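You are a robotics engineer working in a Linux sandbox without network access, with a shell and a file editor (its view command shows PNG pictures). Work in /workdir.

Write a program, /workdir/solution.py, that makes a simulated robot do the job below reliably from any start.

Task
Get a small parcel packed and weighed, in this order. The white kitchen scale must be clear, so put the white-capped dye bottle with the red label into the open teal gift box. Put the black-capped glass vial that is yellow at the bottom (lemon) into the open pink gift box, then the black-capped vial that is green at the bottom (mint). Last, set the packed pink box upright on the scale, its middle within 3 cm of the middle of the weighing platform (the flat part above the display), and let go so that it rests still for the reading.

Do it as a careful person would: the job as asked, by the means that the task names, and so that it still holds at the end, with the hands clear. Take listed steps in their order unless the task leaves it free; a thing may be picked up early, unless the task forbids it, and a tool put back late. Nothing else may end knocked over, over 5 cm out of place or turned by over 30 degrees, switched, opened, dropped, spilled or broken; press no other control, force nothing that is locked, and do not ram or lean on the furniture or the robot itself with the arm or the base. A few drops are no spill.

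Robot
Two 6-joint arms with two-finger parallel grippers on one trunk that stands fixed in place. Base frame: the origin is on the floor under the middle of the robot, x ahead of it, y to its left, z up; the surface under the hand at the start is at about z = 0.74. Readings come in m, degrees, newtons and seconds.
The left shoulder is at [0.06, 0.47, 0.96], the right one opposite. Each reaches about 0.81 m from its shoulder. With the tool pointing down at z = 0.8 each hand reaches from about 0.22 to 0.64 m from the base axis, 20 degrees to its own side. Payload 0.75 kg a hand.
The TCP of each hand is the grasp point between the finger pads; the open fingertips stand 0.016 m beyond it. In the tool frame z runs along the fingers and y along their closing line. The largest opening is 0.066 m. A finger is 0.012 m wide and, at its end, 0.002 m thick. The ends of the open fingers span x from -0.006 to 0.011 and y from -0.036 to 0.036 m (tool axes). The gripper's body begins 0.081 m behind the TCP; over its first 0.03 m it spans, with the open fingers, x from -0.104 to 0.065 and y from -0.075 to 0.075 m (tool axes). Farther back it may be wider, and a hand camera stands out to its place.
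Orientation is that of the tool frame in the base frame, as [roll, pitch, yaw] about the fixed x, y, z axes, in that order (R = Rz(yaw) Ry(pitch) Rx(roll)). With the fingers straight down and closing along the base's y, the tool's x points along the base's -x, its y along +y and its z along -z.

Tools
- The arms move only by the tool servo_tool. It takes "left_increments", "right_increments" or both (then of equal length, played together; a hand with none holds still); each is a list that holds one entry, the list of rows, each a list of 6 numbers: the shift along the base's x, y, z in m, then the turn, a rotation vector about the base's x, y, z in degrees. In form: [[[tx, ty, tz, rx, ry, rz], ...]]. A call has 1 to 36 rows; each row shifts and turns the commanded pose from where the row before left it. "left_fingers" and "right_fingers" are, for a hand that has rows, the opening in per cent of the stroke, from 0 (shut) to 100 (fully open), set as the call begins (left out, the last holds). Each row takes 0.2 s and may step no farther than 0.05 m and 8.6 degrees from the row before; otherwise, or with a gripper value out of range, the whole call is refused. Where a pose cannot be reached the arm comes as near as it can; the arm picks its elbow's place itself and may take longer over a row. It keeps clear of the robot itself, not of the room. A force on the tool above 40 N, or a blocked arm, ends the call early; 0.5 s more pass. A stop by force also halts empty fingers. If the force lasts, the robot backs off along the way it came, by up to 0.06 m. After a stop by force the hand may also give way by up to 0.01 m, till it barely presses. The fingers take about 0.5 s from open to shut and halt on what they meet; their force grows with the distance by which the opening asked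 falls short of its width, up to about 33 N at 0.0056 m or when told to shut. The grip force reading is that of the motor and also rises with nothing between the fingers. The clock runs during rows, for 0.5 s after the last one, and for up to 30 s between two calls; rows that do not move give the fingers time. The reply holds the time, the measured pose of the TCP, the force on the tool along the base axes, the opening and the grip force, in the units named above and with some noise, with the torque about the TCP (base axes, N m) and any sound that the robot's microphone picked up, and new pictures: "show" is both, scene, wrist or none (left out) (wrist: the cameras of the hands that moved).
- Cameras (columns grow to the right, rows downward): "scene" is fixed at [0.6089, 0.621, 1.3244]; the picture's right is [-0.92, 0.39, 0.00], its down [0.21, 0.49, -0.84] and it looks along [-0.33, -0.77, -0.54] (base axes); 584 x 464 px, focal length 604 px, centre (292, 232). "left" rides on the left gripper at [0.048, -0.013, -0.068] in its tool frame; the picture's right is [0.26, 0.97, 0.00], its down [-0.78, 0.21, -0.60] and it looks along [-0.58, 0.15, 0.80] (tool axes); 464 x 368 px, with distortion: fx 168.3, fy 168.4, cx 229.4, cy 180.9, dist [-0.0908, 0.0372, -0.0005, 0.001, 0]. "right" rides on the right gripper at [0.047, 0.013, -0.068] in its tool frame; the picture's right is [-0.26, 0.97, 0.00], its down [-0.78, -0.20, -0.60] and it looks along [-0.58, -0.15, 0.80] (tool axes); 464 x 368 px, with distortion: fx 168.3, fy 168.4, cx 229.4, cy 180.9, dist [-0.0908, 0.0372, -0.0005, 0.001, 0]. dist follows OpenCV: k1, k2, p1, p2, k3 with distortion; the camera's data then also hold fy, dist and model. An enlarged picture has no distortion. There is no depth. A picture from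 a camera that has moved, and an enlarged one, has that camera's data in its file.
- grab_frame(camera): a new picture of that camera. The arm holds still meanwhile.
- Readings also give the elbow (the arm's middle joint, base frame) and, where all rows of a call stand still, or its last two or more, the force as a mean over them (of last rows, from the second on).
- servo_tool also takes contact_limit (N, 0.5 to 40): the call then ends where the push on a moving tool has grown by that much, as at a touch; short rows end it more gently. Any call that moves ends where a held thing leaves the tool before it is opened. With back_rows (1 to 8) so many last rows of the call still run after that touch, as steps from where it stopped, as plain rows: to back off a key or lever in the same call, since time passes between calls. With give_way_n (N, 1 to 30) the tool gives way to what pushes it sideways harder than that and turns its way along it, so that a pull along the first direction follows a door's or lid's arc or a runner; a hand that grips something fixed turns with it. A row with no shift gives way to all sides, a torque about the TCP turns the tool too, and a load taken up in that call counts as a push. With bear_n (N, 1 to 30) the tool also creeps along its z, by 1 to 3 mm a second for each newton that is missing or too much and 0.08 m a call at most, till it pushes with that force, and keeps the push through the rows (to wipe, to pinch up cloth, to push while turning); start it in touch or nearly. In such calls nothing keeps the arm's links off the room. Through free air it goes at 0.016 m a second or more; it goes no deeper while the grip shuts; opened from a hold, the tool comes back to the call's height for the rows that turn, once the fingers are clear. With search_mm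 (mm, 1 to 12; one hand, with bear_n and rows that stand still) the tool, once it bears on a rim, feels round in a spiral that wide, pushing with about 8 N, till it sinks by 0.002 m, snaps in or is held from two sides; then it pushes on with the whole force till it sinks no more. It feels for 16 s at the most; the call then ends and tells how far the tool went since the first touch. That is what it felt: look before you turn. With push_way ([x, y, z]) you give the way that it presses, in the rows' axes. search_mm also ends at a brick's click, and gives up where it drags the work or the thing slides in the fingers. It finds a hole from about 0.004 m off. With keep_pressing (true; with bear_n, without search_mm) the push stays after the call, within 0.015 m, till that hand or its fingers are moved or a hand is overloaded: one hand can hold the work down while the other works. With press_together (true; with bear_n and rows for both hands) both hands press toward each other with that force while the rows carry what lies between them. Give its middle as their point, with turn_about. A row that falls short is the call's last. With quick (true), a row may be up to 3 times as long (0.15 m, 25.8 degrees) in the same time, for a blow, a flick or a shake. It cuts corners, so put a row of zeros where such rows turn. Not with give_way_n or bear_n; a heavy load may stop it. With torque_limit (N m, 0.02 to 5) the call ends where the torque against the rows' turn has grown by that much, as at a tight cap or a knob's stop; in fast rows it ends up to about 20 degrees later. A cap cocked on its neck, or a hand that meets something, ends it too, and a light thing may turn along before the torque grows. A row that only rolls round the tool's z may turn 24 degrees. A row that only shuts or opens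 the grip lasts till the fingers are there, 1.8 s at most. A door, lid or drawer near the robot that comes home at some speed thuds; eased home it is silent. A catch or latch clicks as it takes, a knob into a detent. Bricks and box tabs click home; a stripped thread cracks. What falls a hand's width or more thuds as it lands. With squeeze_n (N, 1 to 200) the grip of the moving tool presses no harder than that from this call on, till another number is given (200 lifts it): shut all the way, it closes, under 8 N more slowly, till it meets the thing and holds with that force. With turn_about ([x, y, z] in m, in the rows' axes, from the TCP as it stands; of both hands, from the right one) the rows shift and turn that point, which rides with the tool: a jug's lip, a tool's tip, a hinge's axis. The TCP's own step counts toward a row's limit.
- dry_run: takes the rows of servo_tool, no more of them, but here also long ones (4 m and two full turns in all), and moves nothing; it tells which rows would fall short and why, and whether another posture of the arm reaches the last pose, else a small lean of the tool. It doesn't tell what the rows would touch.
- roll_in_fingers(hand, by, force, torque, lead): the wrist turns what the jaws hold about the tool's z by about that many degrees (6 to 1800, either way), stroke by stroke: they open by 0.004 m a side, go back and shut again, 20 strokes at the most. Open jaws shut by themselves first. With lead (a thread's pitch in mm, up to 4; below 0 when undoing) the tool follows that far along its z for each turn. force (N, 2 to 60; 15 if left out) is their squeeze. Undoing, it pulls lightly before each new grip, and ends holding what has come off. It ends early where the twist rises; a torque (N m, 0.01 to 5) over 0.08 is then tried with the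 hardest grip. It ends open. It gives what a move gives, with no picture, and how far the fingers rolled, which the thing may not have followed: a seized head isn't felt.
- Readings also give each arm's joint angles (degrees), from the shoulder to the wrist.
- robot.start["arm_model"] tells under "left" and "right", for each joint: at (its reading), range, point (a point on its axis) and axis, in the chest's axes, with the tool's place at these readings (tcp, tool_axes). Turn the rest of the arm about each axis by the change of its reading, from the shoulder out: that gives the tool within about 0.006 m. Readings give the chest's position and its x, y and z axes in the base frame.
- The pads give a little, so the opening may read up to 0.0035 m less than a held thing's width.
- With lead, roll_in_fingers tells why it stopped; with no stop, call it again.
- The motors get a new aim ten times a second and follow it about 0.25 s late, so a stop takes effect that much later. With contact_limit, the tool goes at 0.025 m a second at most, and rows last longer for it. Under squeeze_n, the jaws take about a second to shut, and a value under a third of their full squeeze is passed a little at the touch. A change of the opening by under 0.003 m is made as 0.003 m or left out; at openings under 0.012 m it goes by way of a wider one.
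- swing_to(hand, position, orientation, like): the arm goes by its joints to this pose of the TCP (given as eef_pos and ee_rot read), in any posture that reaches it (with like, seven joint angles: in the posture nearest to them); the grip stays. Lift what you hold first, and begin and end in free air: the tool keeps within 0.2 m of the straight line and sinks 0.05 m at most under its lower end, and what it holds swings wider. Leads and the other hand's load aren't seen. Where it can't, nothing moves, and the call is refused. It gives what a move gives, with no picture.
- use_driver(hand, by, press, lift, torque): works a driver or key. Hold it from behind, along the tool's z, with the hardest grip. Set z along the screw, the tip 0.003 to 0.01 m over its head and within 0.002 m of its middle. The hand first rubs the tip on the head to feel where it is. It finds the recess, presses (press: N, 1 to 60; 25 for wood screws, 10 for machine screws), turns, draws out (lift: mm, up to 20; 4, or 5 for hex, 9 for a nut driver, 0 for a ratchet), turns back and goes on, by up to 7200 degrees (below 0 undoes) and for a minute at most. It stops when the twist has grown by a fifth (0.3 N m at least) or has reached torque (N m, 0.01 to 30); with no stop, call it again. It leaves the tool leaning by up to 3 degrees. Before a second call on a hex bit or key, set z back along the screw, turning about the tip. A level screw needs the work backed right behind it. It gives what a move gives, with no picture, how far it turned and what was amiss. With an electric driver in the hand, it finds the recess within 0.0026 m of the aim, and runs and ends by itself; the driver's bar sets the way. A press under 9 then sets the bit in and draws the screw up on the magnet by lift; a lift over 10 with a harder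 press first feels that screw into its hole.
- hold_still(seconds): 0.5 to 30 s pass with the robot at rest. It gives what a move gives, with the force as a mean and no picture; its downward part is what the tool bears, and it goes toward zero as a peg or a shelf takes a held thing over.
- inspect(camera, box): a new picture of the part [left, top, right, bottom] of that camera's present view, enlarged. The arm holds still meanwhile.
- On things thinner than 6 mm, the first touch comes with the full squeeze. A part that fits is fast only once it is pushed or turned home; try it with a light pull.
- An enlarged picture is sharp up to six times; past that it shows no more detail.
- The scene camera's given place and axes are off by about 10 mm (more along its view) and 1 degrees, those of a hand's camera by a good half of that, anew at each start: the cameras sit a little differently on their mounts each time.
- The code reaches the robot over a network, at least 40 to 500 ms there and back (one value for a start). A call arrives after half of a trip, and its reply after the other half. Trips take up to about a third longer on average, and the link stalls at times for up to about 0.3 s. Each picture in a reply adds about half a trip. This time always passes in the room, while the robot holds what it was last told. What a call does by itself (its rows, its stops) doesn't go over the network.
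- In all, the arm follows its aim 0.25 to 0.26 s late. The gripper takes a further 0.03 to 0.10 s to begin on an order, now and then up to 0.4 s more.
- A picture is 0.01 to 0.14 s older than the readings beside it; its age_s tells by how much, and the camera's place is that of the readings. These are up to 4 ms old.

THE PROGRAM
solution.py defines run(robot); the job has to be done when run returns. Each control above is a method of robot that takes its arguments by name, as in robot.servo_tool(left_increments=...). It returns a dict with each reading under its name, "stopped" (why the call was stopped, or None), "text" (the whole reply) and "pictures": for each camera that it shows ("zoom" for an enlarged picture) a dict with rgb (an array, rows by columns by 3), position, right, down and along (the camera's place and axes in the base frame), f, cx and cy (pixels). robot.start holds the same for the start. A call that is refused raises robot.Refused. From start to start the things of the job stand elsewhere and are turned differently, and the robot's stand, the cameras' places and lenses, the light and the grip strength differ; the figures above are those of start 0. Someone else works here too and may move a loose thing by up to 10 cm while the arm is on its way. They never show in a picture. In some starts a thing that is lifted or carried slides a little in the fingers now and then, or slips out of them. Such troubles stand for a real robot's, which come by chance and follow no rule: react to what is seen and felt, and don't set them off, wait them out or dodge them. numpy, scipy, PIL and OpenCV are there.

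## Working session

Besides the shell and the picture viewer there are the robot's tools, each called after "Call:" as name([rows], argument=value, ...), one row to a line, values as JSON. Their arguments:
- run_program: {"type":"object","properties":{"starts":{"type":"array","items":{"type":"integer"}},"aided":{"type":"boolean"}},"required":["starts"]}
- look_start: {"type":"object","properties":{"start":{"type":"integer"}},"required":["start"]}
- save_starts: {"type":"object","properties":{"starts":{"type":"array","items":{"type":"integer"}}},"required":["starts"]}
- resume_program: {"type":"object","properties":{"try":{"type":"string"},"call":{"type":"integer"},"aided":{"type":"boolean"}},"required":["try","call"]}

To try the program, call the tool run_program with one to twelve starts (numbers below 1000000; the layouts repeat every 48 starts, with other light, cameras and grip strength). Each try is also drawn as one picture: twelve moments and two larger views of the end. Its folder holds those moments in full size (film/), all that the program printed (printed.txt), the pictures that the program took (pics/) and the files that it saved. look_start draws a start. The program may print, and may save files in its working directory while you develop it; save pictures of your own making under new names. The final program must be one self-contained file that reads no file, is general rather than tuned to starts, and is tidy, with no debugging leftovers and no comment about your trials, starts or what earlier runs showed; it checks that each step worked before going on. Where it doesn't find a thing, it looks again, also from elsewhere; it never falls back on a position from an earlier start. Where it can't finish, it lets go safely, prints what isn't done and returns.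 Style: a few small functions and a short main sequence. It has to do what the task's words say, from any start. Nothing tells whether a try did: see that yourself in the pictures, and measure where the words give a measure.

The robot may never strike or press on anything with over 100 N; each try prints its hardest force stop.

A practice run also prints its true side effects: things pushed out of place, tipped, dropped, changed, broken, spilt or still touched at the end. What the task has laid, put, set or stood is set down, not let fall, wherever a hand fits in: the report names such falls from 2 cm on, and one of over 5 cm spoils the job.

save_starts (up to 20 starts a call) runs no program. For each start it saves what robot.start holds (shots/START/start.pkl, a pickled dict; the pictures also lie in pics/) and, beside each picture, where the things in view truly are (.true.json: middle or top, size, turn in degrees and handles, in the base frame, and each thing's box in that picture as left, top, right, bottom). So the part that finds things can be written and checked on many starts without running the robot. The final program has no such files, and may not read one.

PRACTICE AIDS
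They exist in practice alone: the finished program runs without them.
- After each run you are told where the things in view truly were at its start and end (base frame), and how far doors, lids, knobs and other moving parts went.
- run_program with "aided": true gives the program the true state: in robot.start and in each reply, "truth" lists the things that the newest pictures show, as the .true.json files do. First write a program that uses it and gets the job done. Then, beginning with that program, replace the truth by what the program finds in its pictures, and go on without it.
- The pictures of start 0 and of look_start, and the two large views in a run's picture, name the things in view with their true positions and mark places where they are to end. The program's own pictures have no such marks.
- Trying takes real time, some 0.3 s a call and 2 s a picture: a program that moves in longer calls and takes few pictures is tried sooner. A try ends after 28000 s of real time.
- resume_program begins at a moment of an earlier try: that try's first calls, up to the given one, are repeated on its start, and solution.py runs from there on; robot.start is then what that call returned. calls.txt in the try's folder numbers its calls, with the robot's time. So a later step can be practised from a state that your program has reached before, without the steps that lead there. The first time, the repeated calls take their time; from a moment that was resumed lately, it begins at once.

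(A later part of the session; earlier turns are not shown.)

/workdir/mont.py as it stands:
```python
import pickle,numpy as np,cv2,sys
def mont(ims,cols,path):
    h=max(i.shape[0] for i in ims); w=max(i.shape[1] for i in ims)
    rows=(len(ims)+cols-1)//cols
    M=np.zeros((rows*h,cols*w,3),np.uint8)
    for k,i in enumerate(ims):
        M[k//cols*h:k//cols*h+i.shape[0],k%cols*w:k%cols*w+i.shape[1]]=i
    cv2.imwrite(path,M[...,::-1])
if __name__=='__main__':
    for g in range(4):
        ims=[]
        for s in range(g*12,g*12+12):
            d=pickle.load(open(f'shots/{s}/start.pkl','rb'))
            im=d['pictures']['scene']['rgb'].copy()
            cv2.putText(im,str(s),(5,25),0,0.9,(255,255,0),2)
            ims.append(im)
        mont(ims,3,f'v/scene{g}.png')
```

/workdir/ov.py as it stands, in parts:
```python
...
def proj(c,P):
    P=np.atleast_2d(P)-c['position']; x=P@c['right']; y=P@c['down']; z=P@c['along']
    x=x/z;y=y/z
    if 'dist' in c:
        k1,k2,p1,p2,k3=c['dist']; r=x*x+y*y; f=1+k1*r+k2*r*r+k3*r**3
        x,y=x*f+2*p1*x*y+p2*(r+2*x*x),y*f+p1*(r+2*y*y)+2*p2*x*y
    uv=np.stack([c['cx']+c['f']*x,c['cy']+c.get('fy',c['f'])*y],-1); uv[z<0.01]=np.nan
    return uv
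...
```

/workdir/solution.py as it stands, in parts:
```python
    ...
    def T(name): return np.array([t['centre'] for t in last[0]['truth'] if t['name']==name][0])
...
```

Call:
run_program(starts=[1,9,27], aided=true)

```text
start 1: the program ran to its end; ended at 55 s after 38 calls; force stops 0; side effects: none; picture: runs/005_start1/film.png
truly, at the start (base frame, m): red dye bottle middle [0.358, 0.15, 0.792], turned -90.0 degrees; gift box middle [0.561, 0.242, 0.788], turned -14.0 degrees; lemon scent vial middle [0.48, 0.02, 0.768], turned -90.0 degrees; gift box middle [0.331, -0.12, 0.788], turned -96.0 degrees; mint scent vial middle [0.42, -0.23, 0.768], turned -90.0 degrees; kitchen scale pan top [0.358, 0.15, 0.758], turned -90.0 degrees; red dye lid middle [0.358, 0.15, 0.833], turned to -0.0 degrees (shut 0.0, open 165.0); bottle cap middle [0.358, 0.15, 0.823], turned -90.0 degrees; kitchen scale middle [0.34, 0.15, 0.749], turned -90.0 degrees; vial cap middle [0.42, -0.23, 0.793], turned -90.0 degrees; kitchen scale tare button middle [0.254, 0.095, 0.759], slid to -0.0 (shut 0.0, open 0.002); vial cap middle [0.48, 0.02, 0.793], turned -90.0 degrees; spare cup middle [0.53, -0.26, 0.763], turned -90.0 degrees; stir stick middle [0.59, -0.14, 0.741], turned 70.0 degrees; spare cup middle [0.515, -0.36, 0.763], turned -90.0 degrees
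truly, at the end (base frame, m): red dye bottle middle [0.358, 0.15, 0.792], turned -90.0 degrees; gift box middle [0.561, 0.242, 0.788], turned -14.0 degrees; lemon scent vial middle [0.48, 0.02, 0.768], turned -90.0 degrees; gift box middle [0.283, -0.06, 0.788], turned -95.0 degrees; mint scent vial middle [0.42, -0.23, 0.768], turned -90.0 degrees; kitchen scale pan top [0.358, 0.15, 0.758], turned -90.0 degrees; vial cap middle [0.48, 0.02, 0.793], turned -90.0 degrees; vial cap middle [0.42, -0.23, 0.793], turned -90.0 degrees; red dye lid middle [0.358, 0.15, 0.833], turned to -0.0 degrees (shut 0.0, open 165.0); bottle cap middle [0.358, 0.15, 0.823], turned -90.0 degrees; spare cup middle [0.53, -0.26, 0.763], turned -90.0 degrees; spare cup middle [0.515, -0.36, 0.763], turned -90.0 degrees; kitchen scale middle [0.34, 0.15, 0.749], turned -90.0 degrees; stir stick middle [0.59, -0.14, 0.741], turned 70.0 degrees; kitchen scale tare button middle [0.254, 0.095, 0.759], slid to -0.0 (shut 0.0, open 0.002); mould lid middle [0.732, -0.061, 0.774], turned to -0.0 degrees (shut 0.0, open 172.0)
truly, parts that move: red dye lid turns from 0 (shut) to 165 (open) degrees: -0 at the start, -0 to -0 on the way, -0 at the end; kitchen scale tare button slides from 0 (shut) to 2 (open) mm: -0 at the start, -0 to -0 on the way, -0 at the end; mould lid turns from 0 (shut) to 172 (open) degrees: -0 at the start, -0 to -0 on the way, -0 at the end
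3] [2.8, -4.1, -3.8] [46.6, 7.5, 0.0, 95.5, 1.1, 63.6, -1.0] 22.3 None
left [0.48  0.02  0.959] err [-0.9  0.5 -1.7] [-0.3  1.  -0.5] [-21.6, 23.2, -7.4] [46.6, 42.8, 0.0, 46.1, 1.2, 71.5, -0.9] 24.8 None
left [0.48  0.02  0.879] err [-1.3  0.9  4.9] [-0.6  0.7 -0.5] [3.6, -5.4, 6.5] [46.6, 44.3, 0.0, 57.6, 1.3, 58.2, -1.2] 26.5 None
left [0.48  0.02  0.829] err [-0.4  0.4  6.3] [-0.7  0.6 -0.5] [3.2, -5.6, 5.3] [46.6, 47.7, 0.0, 60.8, 1.5, 51.5, -1.5] 28.0 None
left [0.48  0.02  0.799] err [-0.6  0.9  5.7] [-0.7  0.6 -0.5] [3.2, -5.0, 6.1] [46.6, 50.2, 0.0, 62.1, 1.5, 47.7, -1.6] 29.9 None
left [0.48  0.02  0.959] err [ -2.1   2.7 -26.1] [ 1.3  2.7 -0.5] [-3.2, 3.6, -8.7] [46.5, 44.8, 0.0, 46.7, 1.4, 71.5, -1.1] 33.0 None
left [0.5   0.04  0.959] err [ -2.1   1.1 -23.5] [ 1.1  2.5 -0.4] [-6.1, 5.2, -8.4] [43.7, 44.7, 0.0, 46.4, 2.2, 71.6, -3.8] 34.3 None
left [0.48  0.02  0.959] err [ -0.6   2.8 -22.8] [ 1.1  2.5 -0.5] [11.5, -9.8, -0.7] [46.4, 44.7, 0.0, 46.2, 1.4, 71.7, -1.1] 35.5 None
left [0.46  0.    0.959] err [ -0.5   1.8 -16.9] [ 0.7  1.9 -0.5] [-9.6, 12.8, -8.1] [49.4, 44.7, 0.0, 45.3, 0.3, 71.9, 2.1] 36.8 None
left [0.48  0.02  0.959] err [ -0.3   0.2 -16.6] [ 0.7  1.9 -0.5] [4.9, -6.1, -0.6] [46.6, 44.6, 0.0, 45.3, 1.2, 71.9, -0.8] 38.0 None
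right [ 0.42  -0.23   0.959] err [-2.7 -4.   4.9] [ 0.7  0.5 -0.4] [-11.6, -7.8, -3.7] [33.0, 12.1, 0.0, 92.9, 1.0, 70.0, -0.5] 41.1 None
right [ 0.42  -0.23   0.879] err [ 0.5 -1.6  8.2] [ 1.   0.2 -0.4] [1.9, 0.8, 6.0] [33.0, 17.9, 0.0, 100.2, 1.1, 56.6, -0.8] 42.8 None
right [ 0.42  -0.23   0.829] err [-0.5 -2.4  8.3] [ 1.   0.1 -0.3] [2.6, 0.6, 6.1] [33.1, 22.7, 0.0, 103.7, 1.2, 48.3, -1.1] 44.3 None
right [ 0.42  -0.23   0.799] err [-0.3 -1.7  8.1] [ 1.   0.2 -0.3] [2.5, 0.8, 5.0] [33.1, 26.2, 0.0, 104.8, 1.3, 43.6, -1.2] 46.2 None
right [ 0.42  -0.23   0.959] err [ -2.7  -2.1 -11. ] [-0.1  2.2 -0.1] [-0.1, -0.1, -8.2] [33.1, 14.4, 0.0, 92.8, 1.2, 69.8, -0.8] 49.3 None
right [ 0.44  -0.25   0.959] err [-2.1 -2.5 -0.7] [ 0.3  1.3 -0.2] [-8.2, -3.5, -5.4] [29.4, 14.4, 0.0, 90.8, 1.3, 70.8, -4.5] 50.6 None
right [ 0.42  -0.23   0.959] err [ 1.2 -3.  -6. ] [ 0.1  1.9 -0.2] [15.4, 8.4, 1.6] [32.8, 14.3, 0.0, 91.9, 1.2, 70.4, -1.1] 51.8 None
right [ 0.4   -0.21   0.959] err [ 1.4 -3.  -5.5] [ 0.   1.8 -0.2] [14.8, 9.8, 0.9] [36.6, 13.4, 0.0, 93.1, 0.8, 70.1, 2.9] 53.1 None
right [ 0.42  -0.23   0.959] err [-1.7 -2.6 -2.7] [ 0.2  1.3 -0.1] [-6.4, -3.6, -5.8] [33.1, 13.4, 0.0, 92.5, 1.0, 70.1, -0.7] 54.3 None

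start 9: the program ran to its end; ended at 48 s after 38 calls; force stops 0; side effects: none; picture: runs/005_start9/film.png
truly, at the start (base frame, m): red dye bottle middle [0.358, 0.15, 0.792], turned -90.0 degrees; gift box middle [0.636, 0.146, 0.788], turned 1.0 degrees; lemon scent vial middle [0.48, 0.02, 0.768], turned -90.0 degrees; gift box middle [0.344, -0.058, 0.788], turned 141.0 degrees; mint scent vial middle [0.42, -0.23, 0.768], turned -90.0 degrees; kitchen scale pan top [0.358, 0.15, 0.758], turned -90.0 degrees; red dye lid middle [0.358, 0.15, 0.833], turned to -0.0 degrees (shut 0.0, open 165.0); bottle cap middle [0.358, 0.15, 0.823], turned -90.0 degrees; kitchen scale middle [0.34, 0.15, 0.749], turned -90.0 degrees; vial cap middle [0.42, -0.23, 0.793], turned -90.0 degrees; kitchen scale tare button middle [0.254, 0.095, 0.759], slid to -0.0 (shut 0.0, open 0.002); vial cap middle [0.48, 0.02, 0.793], turned -90.0 degrees; spare cup middle [0.53, -0.26, 0.763], turned -90.0 degrees; stir stick middle [0.59, -0.14, 0.741], turned 70.0 degrees
truly, at the end (base frame, m): red dye bottle middle [0.358, 0.15, 0.792], turned -90.0 degrees; gift box middle [0.636, 0.146, 0.788], turned 1.0 degrees; lemon scent vial middle [0.48, 0.02, 0.768], turned -90.0 degrees; gift box middle [0.344, -0.058, 0.788], turned 141.0 degrees; mint scent vial middle [0.42, -0.23, 0.768], turned -90.0 degrees; kitchen scale pan top [0.358, 0.15, 0.758], turned -90.0 degrees; vial cap middle [0.48, 0.02, 0.793], turned -90.0 degrees; vial cap middle [0.42, -0.23, 0.793], turned -90.0 degrees; spare cup middle [0.53, -0.26, 0.763], turned -90.0 degrees; spare cup middle [0.515, -0.36, 0.763], turned -90.0 degrees; kitchen scale middle [0.34, 0.15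, 0.749], turned -90.0 degrees; stir stick middle [0.59, -0.14, 0.741], turned 70.0 degrees; kitchen scale tare button middle [0.254, 0.095, 0.759], slid to -0.0 (shut 0.0, open 0.002); mould lid middle [0.732, -0.061, 0.774], turned to -0.0 degrees (shut 0.0, open 172.0); bath bomb mould middle [0.742, -0.07, 0.752], turned -40.0 degrees; measuring jug middle [0.515, -0.525, 0.812], turned -90.0 degrees
truly, parts that move: red dye lid turns from 0 (shut) to 165 (open) degrees: -0 at the start, -0 to -0 on the way, -0 at the end; kitchen scale tare button slides from 0 (shut) to 2 (open) mm: -0 at the start, -0 to -0 on the way, -0 at the end; mould lid turns from 0 (shut) to 172 (open) degrees: -0 at the start, -0 to -0 on the way, -0 at the end
9.1] [ 0.6  1.5 -0.1] [2.5, -4.0, -5.0] [46.9, 7.6, 0.0, 95.4, 0.8, 63.6, -0.6] 19.8 None
left [0.48  0.02  0.959] err [-1.1  3.3 -0.5] [-0.2  0.7 -0.3] [-16.9, 20.8, -6.0] [46.6, 42.2, 0.0, 47.0, 0.9, 71.2, -0.8] 22.1 None
left [0.48  0.02  0.879] err [0.8 1.2 2.6] [-0.4  0.5 -0.1] [2.8, -2.1, 5.9] [46.6, 44.8, 0.0, 57.1, 0.9, 58.2, -0.7] 23.6 None
left [0.48  0.02  0.829] err [0.  1.6 4.7] [-0.5  0.5  0.1] [2.7, -2.2, 6.1] [46.6, 47.7, 0.0, 61.1, 1.0, 51.3, -0.7] 25.0 None
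left [0.48  0.02  0.799] err [0.  1.4 3.6] [-0.5  0.5  0. ] [2.8, -2.3, 5.0] [46.6, 50.4, 0.0, 62.2, 1.1, 47.5, -0.9] 26.5 None
left [0.48  0.02  0.959] err [ -2.1   2.5 -26.9] [ 1.4  2.5 -0.2] [0.7, 1.4, -6.8] [46.6, 44.7, 0.0, 47.0, 1.1, 71.1, -0.7] 29.1 None
left [0.5   0.04  0.959] err [ -3.    1.2 -23.9] [ 1.2  2.3 -0.1] [-1.6, 0.2, -7.1] [43.9, 44.5, 0.0, 46.7, 1.9, 71.5, -3.4] 30.3 None
left [0.48  0.02  0.959] err [ -0.7   2.1 -22.7] [ 1.2  2.3 -0.3] [21.4, -21.7, 2.1] [46.6, 44.6, 0.0, 46.4, 1.1, 71.4, -0.8] 31.3 None
left [0.46  0.    0.959] err [ -1.9   1.5 -18.3] [ 0.9  1.8 -0.3] [-5.4, 8.2, -6.1] [49.6, 44.6, 0.0, 45.6, 0.0, 71.8, 2.5] 32.5 None
left [0.48  0.02  0.959] err [ -1.7  -0.8 -17.9] [ 0.9  1.8 -0.2] [13.6, -14.9, 0.9] [46.9, 44.5, 0.0, 45.7, 0.8, 71.7, -0.3] 33.5 None
right [ 0.42  -0.23   0.959] err [-4.  -4.3  2.1] [ 0.7  0.6 -0.2] [-12.9, -8.3, -4.0] [33.1, 12.1, 0.0, 93.5, 0.9, 69.6, -0.7] 36.5 None
right [ 0.42  -0.23   0.879] err [ 0.3 -0.7  8.4] [0.9 0.1 0.1] [2.4, 2.3, 6.9] [33.2, 17.9, 0.0, 100.1, 1.0, 56.6, -1.1] 38.0 None
right [ 0.42  -0.23   0.829] err [-0.5 -1.7  7.8] [ 0.9  0.1 -0. ] [3.2, 1.6, 6.7] [33.2, 22.8, 0.0, 103.6, 1.1, 48.3, -1.2] 39.3 None
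right [ 0.42  -0.23   0.799] err [-0.3 -1.7  7.5] [ 0.9  0.1 -0.1] [2.7, 1.5, 5.8] [33.1, 26.3, 0.0, 104.7, 1.2, 43.5, -1.3] 40.9 None
right [ 0.42  -0.23   0.959] err [ -4.9  -1.7 -13.4] [-0.5  2.3  0.2] [0.1, -0.9, -8.9] [33.4, 14.3, 0.0, 93.3, 1.0, 69.7, -0.8] 43.5 None
right [ 0.44  -0.25   0.959] err [-4.6 -0.5 -3.7] [0.1 1.3 0.1] [-9.2, -5.0, -5.9] [29.8, 14.4, 0.0, 91.3, 1.2, 70.4, -4.3] 44.6 None
right [ 0.42  -0.23   0.959] err [-1.  0. -7.] [-0.1  1.7  0.2] [15.1, 9.1, 1.5] [33.3, 14.3, 0.0, 92.0, 1.0, 70.2, -0.9] 45.6 None
right [ 0.4   -0.21   0.959] err [-1.8 -1.5 -9. ] [-0.3  1.9  0.2] [14.0, 9.3, -0.5] [37.1, 13.4, 0.0, 93.7, 0.6, 69.6, 3.1] 46.8 None
right [ 0.42  -0.23   0.959] err [-4.2 -0.9 -5.4] [-0.1  1.4  0.1] [-7.4, -4.1, -6.9] [33.5, 13.5, 0.0, 93.0, 0.8, 69.8, -0.5] 47.8 None

start 27: the program ran to its end; ended at 46 s after 38 calls; force stops 0; side effects: none; picture: runs/005_start27/film.png
truly, at the start (base frame, m): red dye bottle middle [0.358, 0.15, 0.792], turned -90.0 degrees; gift box middle [0.556, 0.189, 0.788], turned -33.0 degrees; lemon scent vial middle [0.48, 0.02, 0.768], turned -90.0 degrees; gift box middle [0.315, -0.049, 0.788], turned 101.0 degrees; mint scent vial middle [0.42, -0.23, 0.768], turned -90.0 degrees; kitchen scale pan top [0.358, 0.15, 0.758], turned -90.0 degrees; vial cap middle [0.42, -0.23, 0.793], turned -90.0 degrees; red dye lid middle [0.358, 0.15, 0.833], turned to -0.0 degrees (shut 0.0, open 165.0); bottle cap middle [0.358, 0.15, 0.823], turned -90.0 degrees; vial cap middle [0.48, 0.02, 0.793], turned -90.0 degrees; kitchen scale middle [0.34, 0.15, 0.749], turned -90.0 degrees; kitchen scale tare button middle [0.254, 0.095, 0.759], slid to -0.0 (shut 0.0, open 0.002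); spare cup middle [0.53, -0.26, 0.763], turned -90.0 degrees; stir stick middle [0.59, -0.14, 0.741], turned 70.0 degrees; spare cup middle [0.515, -0.36, 0.763], turned -90.0 degrees
truly, at the end (base frame, m): red dye bottle middle [0.358, 0.15, 0.792], turned -90.0 degrees; gift box middle [0.556, 0.189, 0.788], turned -33.0 degrees; lemon scent vial middle [0.48, 0.02, 0.768], turned -90.0 degrees; gift box middle [0.315, -0.049, 0.788], turned 101.0 degrees; mint scent vial middle [0.42, -0.23, 0.768], turned -90.0 degrees; kitchen scale pan top [0.358, 0.15, 0.758], turned -90.0 degrees; vial cap middle [0.48, 0.02, 0.793], turned -90.0 degrees; vial cap middle [0.42, -0.23, 0.793], turned -90.0 degrees; red dye lid middle [0.358, 0.15, 0.833], turned to -0.0 degrees (shut 0.0, open 165.0); bottle cap middle [0.358, 0.15, 0.823], turned -90.0 degrees; spare cup middle [0.53, -0.26, 0.763], turned -90.0 degrees; spare cup middle [0.515, -0.36, 0.763], turned -90.0 degrees; kitchen scale middle [0.34, 0.15, 0.749], turned -90.0 degrees; stir stick middle [0.59, -0.14, 0.741], turned 70.0 degrees; kitchen scale tare button middle [0.254, 0.095, 0.759], slid to -0.0 (shut 0.0, open 0.002); mould lid middle [0.732, -0.061, 0.774], turned to -0.0 degrees (shut 0.0, open 172.0)
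truly, parts that move: red dye lid turns from 0 (shut) to 165 (open) degrees: -0 at the start, -0 to -0 on the way, -0 at the end; kitchen scale tare button slides from 0 (shut) to 2 (open) mm: -0 at the start, -0 to -0 on the way, -0 at the end; mould lid turns from 0 (shut) to 172 (open) degrees: -0 at the start, -0 to -0 on the way, -0 at the end
1.6 -0.1] [2.0, -3.8, -4.8] [46.7, 7.4, 0.0, 96.2, 0.8, 63.2, -0.7] 19.3 None
left [0.48  0.02  0.959] err [-4.3  3.1 -3. ] [-0.1  0.9 -0.2] [-19.8, 23.0, -6.8] [46.8, 41.6, 0.0, 48.5, 0.9, 70.4, -0.4] 21.7 None
left [0.48  0.02  0.879] err [-4.1  0.9  1.5] [-0.5  0.5 -0.2] [4.2, -4.4, 5.8] [46.9, 44.0, 0.0, 58.9, 0.9, 57.2, -0.5] 23.2 None
left [0.48  0.02  0.829] err [-3.9  0.8  3.1] [-0.4  0.5 -0.1] [4.4, -4.3, 5.1] [47.0, 47.4, 0.0, 62.0, 0.9, 50.7, -0.5] 24.6 None
left [0.48  0.02  0.799] err [-4.3  1.3  3.1] [-0.5  0.4 -0.1] [4.5, -4.4, 5.5] [47.0, 49.8, 0.0, 63.4, 0.9, 46.7, -0.5] 26.1 None
left [0.48  0.02  0.959] err [ -5.4   2.7 -29.4] [ 1.6  2.5 -0.4] [-3.2, 3.2, -10.2] [46.9, 44.0, 0.0, 48.6, 0.9, 70.3, -0.5] 28.5 None
left [0.5   0.04  0.959] err [ -4.6   2.8 -25.8] [ 1.3  2.3 -0.2] [16.1, -16.0, -0.7] [43.9, 43.8, 0.0, 48.4, 1.8, 70.5, -3.5] 29.6 None
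left [0.48  0.02  0.959] err [ -3.4   3.9 -25. ] [ 1.3  2.3 -0.2] [17.7, -18.3, 0.2] [46.7, 43.8, 0.0, 48.3, 0.9, 70.5, -0.6] 30.6 None
left [0.46  0.    0.959] err [ -3.4   5.2 -23.1] [ 1.2  2.1 -0.3] [-6.3, 7.5, -8.2] [49.6, 43.8, 0.0, 47.9, -0.1, 70.7, 2.5] 31.6 None
left [0.48  0.02  0.959] err [ -4.1   2.2 -22.1] [ 1.2  1.9 -0.1] [3.3, -4.1, -3.9] [46.9, 43.7, 0.0, 47.9, 0.7, 70.7, -0.3] 32.7 None
right [ 0.42  -0.23   0.959] err [-3.  -1.6  1.2] [ 0.6  0.5 -0. ] [-13.5, -10.6, -2.8] [33.3, 12.6, 0.0, 93.0, 0.9, 69.5, -0.6] 35.5 None
right [ 0.42  -0.23   0.879] err [-0.2  0.7  9.8] [ 1.1 -0.2  0.2] [2.5, 2.1, 5.7] [33.4, 17.6, 0.0, 100.3, 1.0, 56.4, -1.0] 37.0 None
right [ 0.42  -0.23   0.829] err [0.1 0.1 9.9] [ 1.1 -0.2  0.3] [3.7, 2.6, 5.9] [33.3, 22.5, 0.0, 103.5, 1.2, 48.1, -1.4] 38.3 None
right [ 0.42  -0.23   0.799] err [-0.4  0.   8.8] [ 1.1 -0.2  0.2] [2.9, 2.3, 6.5] [33.3, 26.1, 0.0, 104.8, 1.3, 43.3, -1.4] 39.8 None
right [ 0.42  -0.23   0.959] err [ -2.   -0.5 -14.5] [-0.2  2.1  0.2] [0.6, -0.5, -9.8] [33.3, 14.8, 0.0, 92.9, 1.1, 69.3, -0.9] 42.2 None
right [ 0.44  -0.25   0.959] err [-2.8 -1.2 -5.4] [0.2 1.3 0.2] [-7.3, -2.9, -6.6] [29.6, 14.8, 0.0, 91.1, 1.3, 70.3, -4.7] 43.3 None
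right [ 0.42  -0.23   0.959] err [ 0.9 -0.3 -8.3] [0.1 1.8 0.2] [17.6, 10.1, 1.2] [33.1, 14.6, 0.0, 91.9, 1.2, 69.9, -1.1] 44.3 None
right [ 0.4   -0.21   0.959] err [ 1.3 -1.6 -8.7] [-0.   1.7  0.2] [16.8, 10.9, 1.5] [36.8, 13.7, 0.0, 93.3, 0.8, 69.4, 2.7] 45.4 None
right [ 0.42  -0.23   0.959] err [-0.5  0.  -3.9] [0.3 0.9 0.2] [-9.3, -5.0, -6.9] [33.3, 13.7, 0.0, 92.4, 0.9, 69.6, -0.9] 46.4 None
```

```bash
cd /workdir; python3 -c "
from mont import *
ims=[]
for s in (1,9,27):
  L=pickle.load(open(f'runs/005_start{s}/log.pkl','rb'))
  ims+=[r['pictures'][t]['rgb'] for t,r in L if t=='zoom']
mont([cv2.resize(i,None,fx=.68,fy=.68,interpolation=cv2.INTER_AREA) for i in ims],6,'v/w.png')
"

```

```text
(no output)
```

View /workdir/v/w.png

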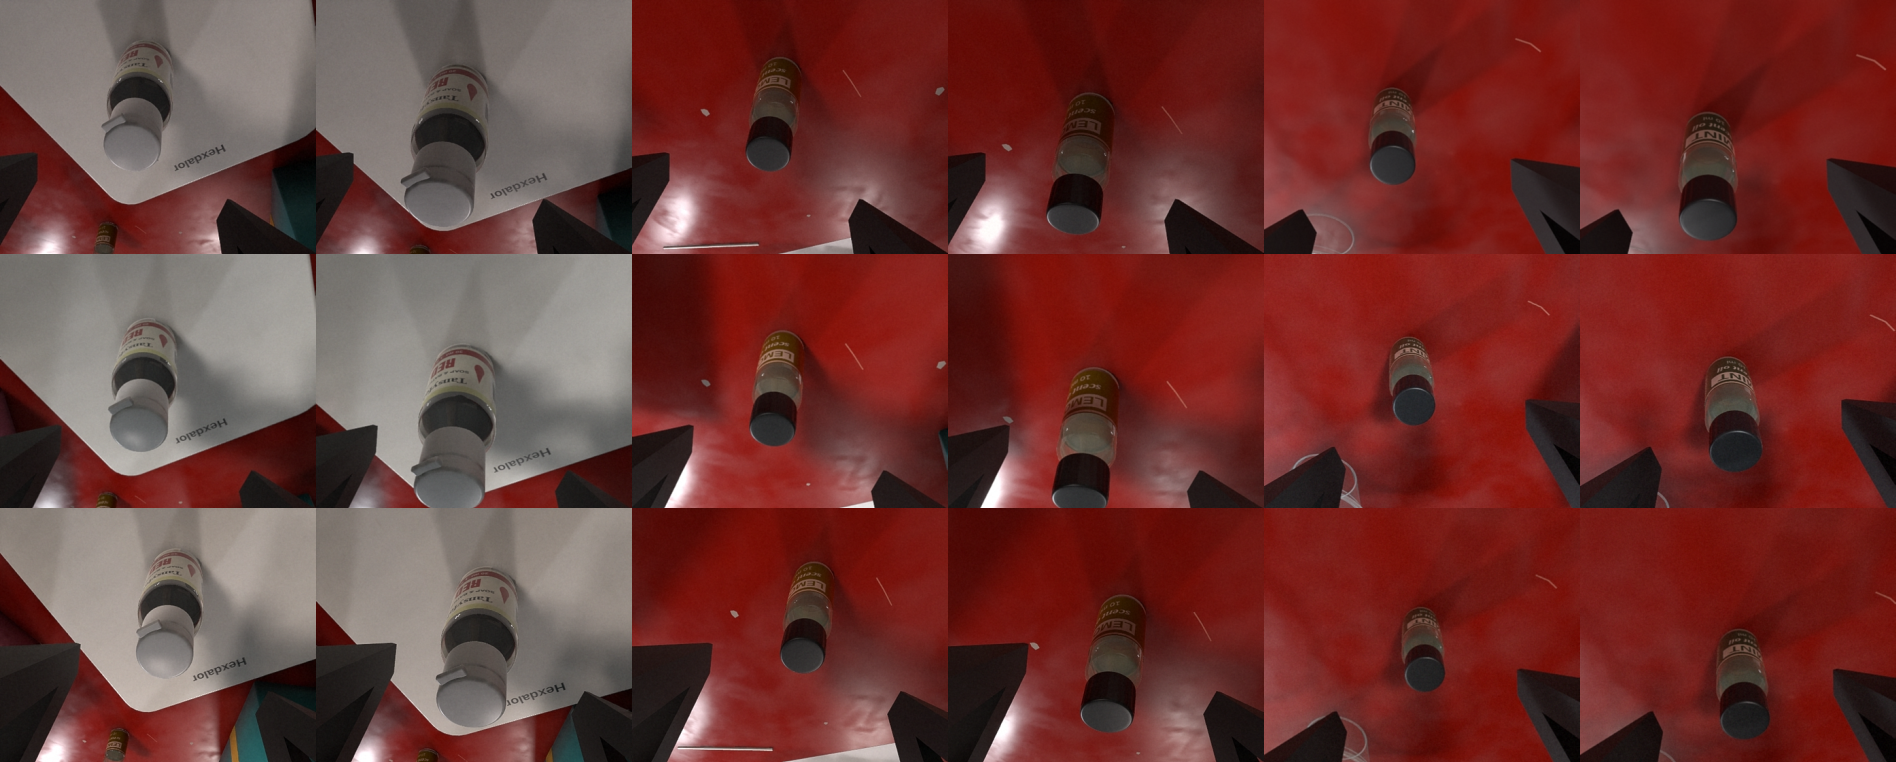

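```bash
cd /workdir; cat > stats.py <<'E'
from ov import *
import json
def truth(s):
    th={}
    for c in ['scene','left','right']:
        for t in json.load(open(f'shots/{s}/pics/000_{c}.true.json'))['things']:
            th[(t['name'],tuple(t.get('centre',t.get('top'))))]=t
    return list(th.values())
def named(T):
    b=sorted([t for t in T if t['name']=='gift box'],key=lambda t:t['centre'][0])
    d={t['name']:t for t in T}
    return dict(pink=b[0],teal=b[-1],scale=d.get('kitchen scale'),bottle=d.get('red dye bottle'),lemon=d.get('lemon scent vial'),mint=d.get('mint scent vial'))
if __name__=='__main__':
  S={k:[] for k in['pink','teal','scale','table','inside']}
  for s in range(48):
    c=pickle.load(open(f'shots/{s}/start.pkl','rb'))['pictures']['scene']; N=named(truth(s)); im=cv2.blur(c['rgb'],(3,3)).astype(float)
    def add(k,P):
        uv=np.round(proj(c,P)).astype(int); ok=(uv>=0).all(1)&(uv[:,0]<584)&(uv[:,1]<464)
        if ok.sum()>0: S[k].append(np.median(im[uv[ok,1],uv[ok,0]],0))
    for k in('pink','teal'):
        t=N[k]; C=np.array(t['centre'])
        for i in range(4):
            a=np.radians(t['yaw']+90*i); n=np.array([np.cos(a),np.sin(a),0]); u=np.array([-n[1],n[0],0])
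            d=c['position']-C-n*.065
            if n@d/np.linalg.norm(d)>0.35: add(k,[C+n*.065+u*j+[0,0,z] for j in(-.035,-.025,.025,.035) for z in(-.01,0,.01)])
        add('inside',[C+[x,y,.048] for x in(-.03,0,.03) for y in(-.03,0,.03)])
    C=np.array(N['scale']['centre']); add('scale',[C+[x,y,.009] for x in(-.04,0,.06) for y in(-.05,.05)])
    C=np.array(N['lemon']['centre'])
    for o in([.04,-.06],[.03,-.1],[.06,-.03]): add('table',[C+[o[0],o[1],-.028]])
  for k,v in S.items():
    v=np.array(v)+6; a=np.log(v[:,0]/v[:,1]); b=np.log(v[:,2]/v[:,1]); L=v.max(1)
    q=[0,5,25,50,75,95,100]
    print(k,len(v),'a',np.percentile(a,q).round(2),'b',np.percentile(b,q).round(2),'L',np.percentile(L,q).round(0))
  # scatter
  M=np.full((600,900,3),255,np.uint8)
  for k,col in zip(S,[(255,0,255),(0,150,150),(0,0,0),(255,0,0),(128,128,128)]):
    for v in np.array(S[k])+6: cv2.circle(M,(int(400+200*np.log(v[0]/v[1])),int(300-500*np.log(v[2]/v[1]))),2,col,-1)
  cv2.imwrite('v/w.png',M[...,::-1])
E
python3 stats.py
```

```text
pink 51 a [0.01 0.43 0.49 0.52 0.57 0.63 0.73] b [-0.22  0.04  0.11  0.13  0.16  0.19  0.21] L [ 77.  83. 119. 170. 206. 222. 246.]
teal 47 a [-1.05 -1.04 -0.95 -0.86 -0.62 -0.22 -0.11] b [-0.29 -0.08 -0.03 -0.01  0.01  0.04  0.07] L [ 31.  37.  66. 104. 112. 134. 142.]
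scale 48 a [-0.07 -0.04  0.    0.02  0.02  0.07  0.09] b [-0.11 -0.1  -0.05 -0.03 -0.02  0.01  0.03] L [136. 152. 160. 178. 199. 211. 256.]
table 144 a [-0.06  0.8   1.19  1.38  1.65  1.73  1.86] b [-0.54 -0.48 -0.36 -0.22 -0.14 -0.06 -0.02] L [ 83. 109. 121. 132. 145. 167. 218.]
inside 96 a [-0.09 -0.04  0.01  0.05  0.1   0.21  0.45] b [-0.17 -0.12 -0.1  -0.07 -0.04 -0.02  0.03] L [ 49.  60.  94. 112. 136. 162. 192.]
```

```bash
cd /workdir; cat > maps.py <<'E'
from mont import *
def ramp(v,a,b): return np.clip((v-a)/(b-a),0,1)
def maps(rgb):
    r,g,b=np.moveaxis(cv2.GaussianBlur(rgb.astype(np.float32),(0,0),0.8)+6,2,0)
    warm,blue,light=np.log(r/g),np.log(b/g),np.maximum(r,g)
    pink=ramp(warm,.2,.35)*ramp(warm,1.2,.9)*ramp(blue+.08*warm,.06,.14)*ramp(light,30,45)
    teal=ramp(warm,-.2,-.45)*ramp(abs(blue),.4,.25)
    pale=ramp(np.hypot(warm,blue),.5,.25)*ramp(light,30,55)
    red=ramp(warm,.3,.7)*(1-pink)*ramp(light,25,45)
    return pink,teal,pale,red
def vis(rgb):
    p,t,w,r=maps(rgb)
    return np.clip(p[...,None]*[255,0,255]+t[...,None]*[0,255,0]+w[...,None]*[200,200,200]+r[...,None]*[110,0,0],0,255).astype(np.uint8)
if __name__=='__main__':
    ims=[]
    for s in (0,15,26,42):
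        d=pickle.load(open(f'shots/{s}/start.pkl','rb'))
        ims+=[cv2.resize(vis(d['pictures']['scene']['rgb']),(464,368),interpolation=cv2.INTER_AREA)]
    for s in (1,9,27):
        L=pickle.load(open(f'runs/005_start{s}/log.pkl','rb'))
        w=[r['pictures'][t]['rgb'] for t,r in L if t in r['pictures'] and t!='zoom']
        ims+=[vis(w[i]) for i in (0,1,7,14)]
    mont(ims,4,'v/w.png')
E
python3 maps.py
```

```text
(no output)
```

View /workdir/v/w.png

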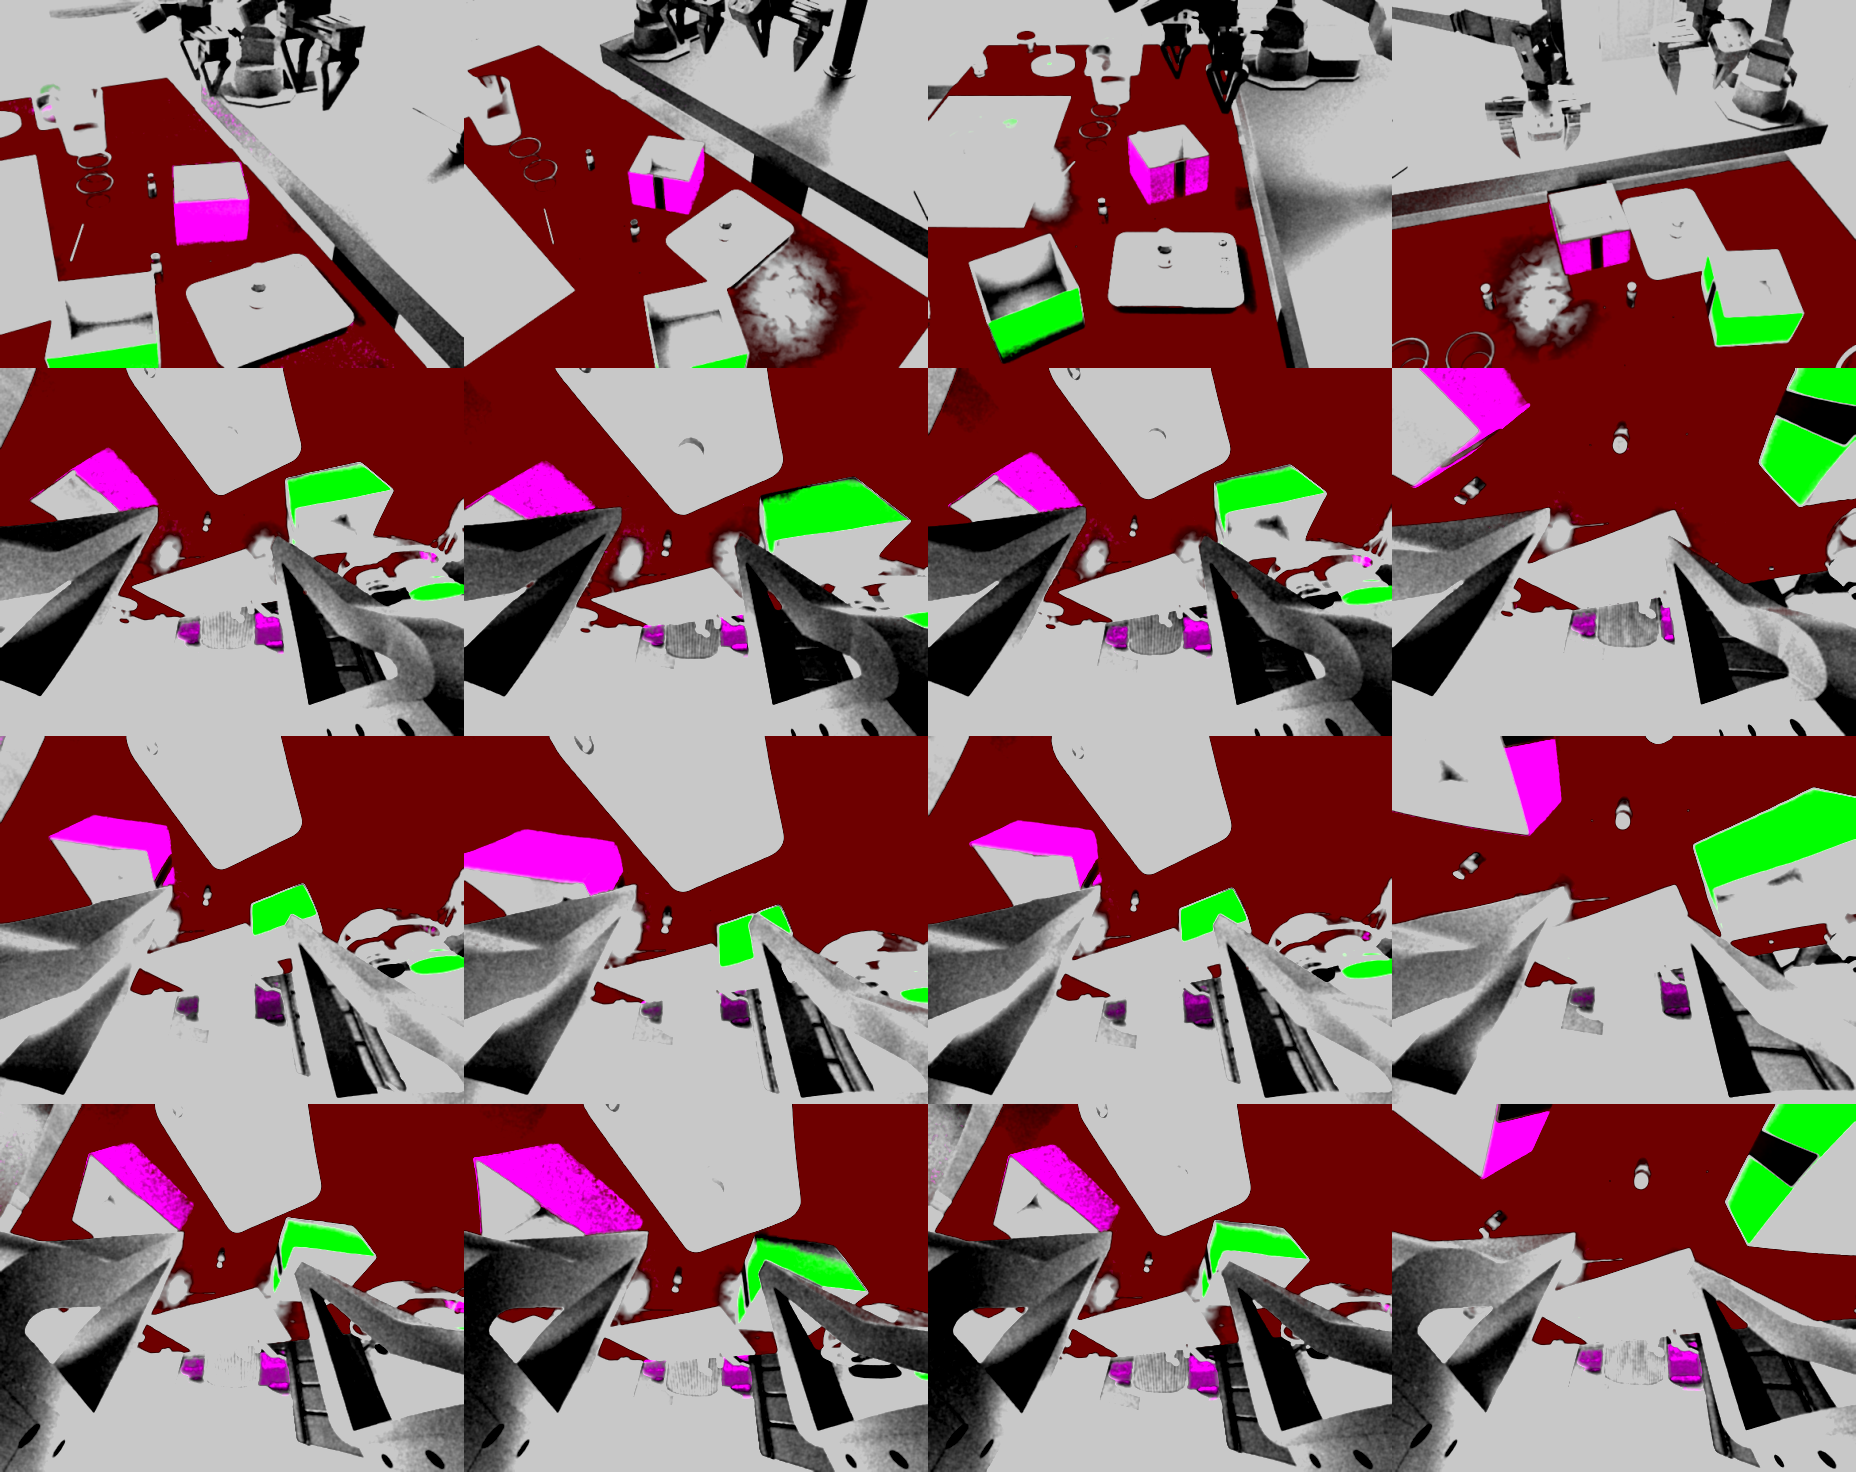

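```bash
cd /workdir; cat > head.py <<'E'
import numpy as np, pickle, time
from scipy.spatial.transform import Rotation as Rot
LOG=[]
def rot(e): return Rot.from_euler('xyz',e,degrees=True).as_matrix()
def tool(az,tilt):
    return Rot.from_euler('z',az,degrees=True).as_matrix()@Rot.from_euler('y',-tilt,degrees=True).as_matrix()@np.diag([-1.,1,-1])
def run(robot):
    last=[robot.start]
    cmd={h:(np.array(robot.start[h+'_eef_pos']),rot(robot.start[h+'_ee_rot'])) for h in('left','right')}
    def rec(tag,r):
        r['cmd']=dict(cmd);r['state']={k:v for k,v in (r if 't' in r else last[0]).items() if k not in('pictures','state')};LOG.append((tag,r))
        if 't' in r: last[0]=r
        return r
    def move(h,p,R,**kw):
        p0,R0=cmd[h]; d=np.array(p)-p0; rv=Rot.from_matrix(R@R0.T).as_rotvec(degrees=True)
        n=int(max(1,np.ceil(np.linalg.norm(d)/0.03),np.ceil(np.linalg.norm(rv)/8)))
        rows=[list(d/n)+list(rv/n)]*n+[[0]*6]*3
        r=robot.servo_tool(**{h+'_increments':[rows]},**kw); cmd[h]=(np.array(p),R)
        return rec(h,r)
    def szoom(p,w=0.16):
        c=robot.start['pictures']['scene']; d=np.array(p)-c['position']; z=d@c['along']; u=c['cx']+c['f']*(d@c['right'])/z; v=c['cy']+c['f']*(d@c['down'])/z; k=c['f']*w/z
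        rec('szoom',robot.inspect(camera='scene',box=[int(max(0,u-k)),int(max(0,v-k*.8)),int(min(584,u+k)),int(min(464,v+k*.8))]))
    rec('start',robot.start)
E
cp head.py solution.py; cat >> solution.py <<'E'
    move('right',[0.2,-0.4,1.0],tool(0,0))
    c=robot.start['pictures']['scene']['position']; p=np.array([0.36,0.05,1.0])
    d=p-c; a=np.degrees(np.arctan2(d[1],d[0])); e=np.degrees(np.arctan2(-d[2],np.hypot(d[0],d[1])))
    move('left',p,Rot.from_rotvec(np.array([-np.sin(np.radians(a)),np.cos(np.radians(a)),0])*e,degrees=True).as_matrix()@tool(a-90,0)); szoom(p+[0,0,.05],.13)
    move('left',p,tool(-45,0)); szoom(p+[0,0,.05],.13)
    move('left',p,tool(-90,30)); szoom(p+[0,0,.05],.13)
    for h,p,az in(('left',[0.36,0.25,0.95],-30),('right',[0.45,-0.15,0.95],40)):
        for f in (100,60,30,0):
            move(h,p,tool(az,-20),show='wrist',**{h+'_fingers':f})
            if f in(100,0): rec('zoom',robot.inspect(camera=h,box=[140,90,326,238]))
        move(h,[0.2,0.4 if h=='left' else -0.4,1.0],tool(0,0))
    pickle.dump(LOG,open('log.pkl','wb'))
E
```

```text
(no output)
```

Call:
run_program(starts=[14])

```text
start 14: the program ran to its end; ended at 36 s after 21 calls; force stops 0; side effects: none; picture: runs/006_start14/film.png
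truly, at the start (base frame, m): red dye bottle middle [0.358, 0.15, 0.792], turned -90.0 degrees; gift box middle [0.56, 0.241, 0.788], turned 128.0 degrees; lemon scent vial middle [0.48, 0.02, 0.768], turned -90.0 degrees; gift box middle [0.312, -0.077, 0.788], turned 8.0 degrees; mint scent vial middle [0.42, -0.23, 0.768], turned -90.0 degrees; kitchen scale pan top [0.358, 0.15, 0.758], turned -90.0 degrees; red dye lid middle [0.358, 0.15, 0.833], turned to -0.0 degrees (shut 0.0, open 165.0); bottle cap middle [0.358, 0.15, 0.823], turned -90.0 degrees; kitchen scale middle [0.34, 0.15, 0.749], turned -90.0 degrees; vial cap middle [0.48, 0.02, 0.793], turned -90.0 degrees; kitchen scale tare button middle [0.254, 0.095, 0.759], slid to -0.0 (shut 0.0, open 0.002); vial cap middle [0.42, -0.23, 0.793], turned -90.0 degrees; spare cup middle [0.53, -0.26, 0.763], turned -90.0 degrees
truly, at the end (base frame, m): red dye bottle middle [0.358, 0.15, 0.792], turned -90.0 degrees; gift box middle [0.56, 0.241, 0.788], turned 128.0 degrees; lemon scent vial middle [0.48, 0.02, 0.768], turned -90.0 degrees; gift box middle [0.312, -0.077, 0.788], turned 8.0 degrees; mint scent vial middle [0.42, -0.23, 0.768], turned -90.0 degrees; kitchen scale pan top [0.358, 0.15, 0.758], turned -90.0 degrees; red dye lid middle [0.358, 0.15, 0.833], turned to -0.0 degrees (shut 0.0, open 165.0); bottle cap middle [0.358, 0.15, 0.823], turned -90.0 degrees; vial cap middle [0.42, -0.23, 0.793], turned -90.0 degrees; kitchen scale middle [0.34, 0.15, 0.749], turned -90.0 degrees; kitchen scale tare button middle [0.254, 0.095, 0.759], slid to -0.0 (shut 0.0, open 0.002); spare cup middle [0.53, -0.26, 0.763], turned -90.0 degrees
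truly, parts that move: red dye lid turns from 0 (shut) to 165 (open) degrees: -0 at the start, -0 to -0 on the way, -0 at the end; kitchen scale tare button slides from 0 (shut) to 2 (open) mm: -0 at the start, -0 to -0 on the way, -0 at the end; mould lid turns from 0 (shut) to 172 (open) degrees: -0 at the start, -0 to -0 on the way, -0 at the end
```

```bash
cd /workdir; python3 -c "
from ov import *
import glob
L=pickle.load(open(sorted(glob.glob('runs/*_start14'))[-1]+'/log.pkl','rb'))
ims=[]
for t,r in L:
  if t=='szoom':
    c=r['pictures']['zoom']; im=(255*(c['rgb']/255)**.5).astype(np.uint8); s=r['state']; R=Rot.from_euler('xyz',s['left_ee_rot'],degrees=True).as_matrix(); p=np.array(s['left_eef_pos'])
    if not ims:
      for x in np.arange(-.1,.081,.02):
        for z in np.arange(-.12,.021,.02):
            cv2.circle(im,tuple(np.round(proj(c,p+R@[x,-.033,z])[0]).astype(int)),2,(0,255,0) if abs(x)+abs(z)>.001 else (255,0,0),-1)
    print(R.T@c['along'])
    ims.append(im)
mont(ims,3,'v/s.png')
ims=[(255*(r['pictures'][t]['rgb']/255)**.6).astype(np.uint8) for t,r in L if t in r['pictures']]
print([r['state'][t+'_finger_gap'] for t,r in L if t in ('left','right')],[r['state'][t+'_grasp_force'] for t,r in L if t in ('left','right')])
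mont([ims[i] for i in(0,2,4,1,6,8,10,7)],4,'v/w.png')
"
```

```text
[0.05475896 0.99172991 0.11561874]
[0.58677803 0.61048618 0.53187652]
[0.99718759 0.01715927 0.0722282 ]
[0.066, 0.066, 0.066, 0.066, 0.066, 0.04, 0.02, 0.0, 0.0, 0.066, 0.04, 0.02, 0.0, 0.0] [0.2, 0.1, 0.0, 0.0, 0.0, 0.0, 0.1, 25.6, 25.9, 0.1, 0.0, 0.1, 25.6, 26.4]
```

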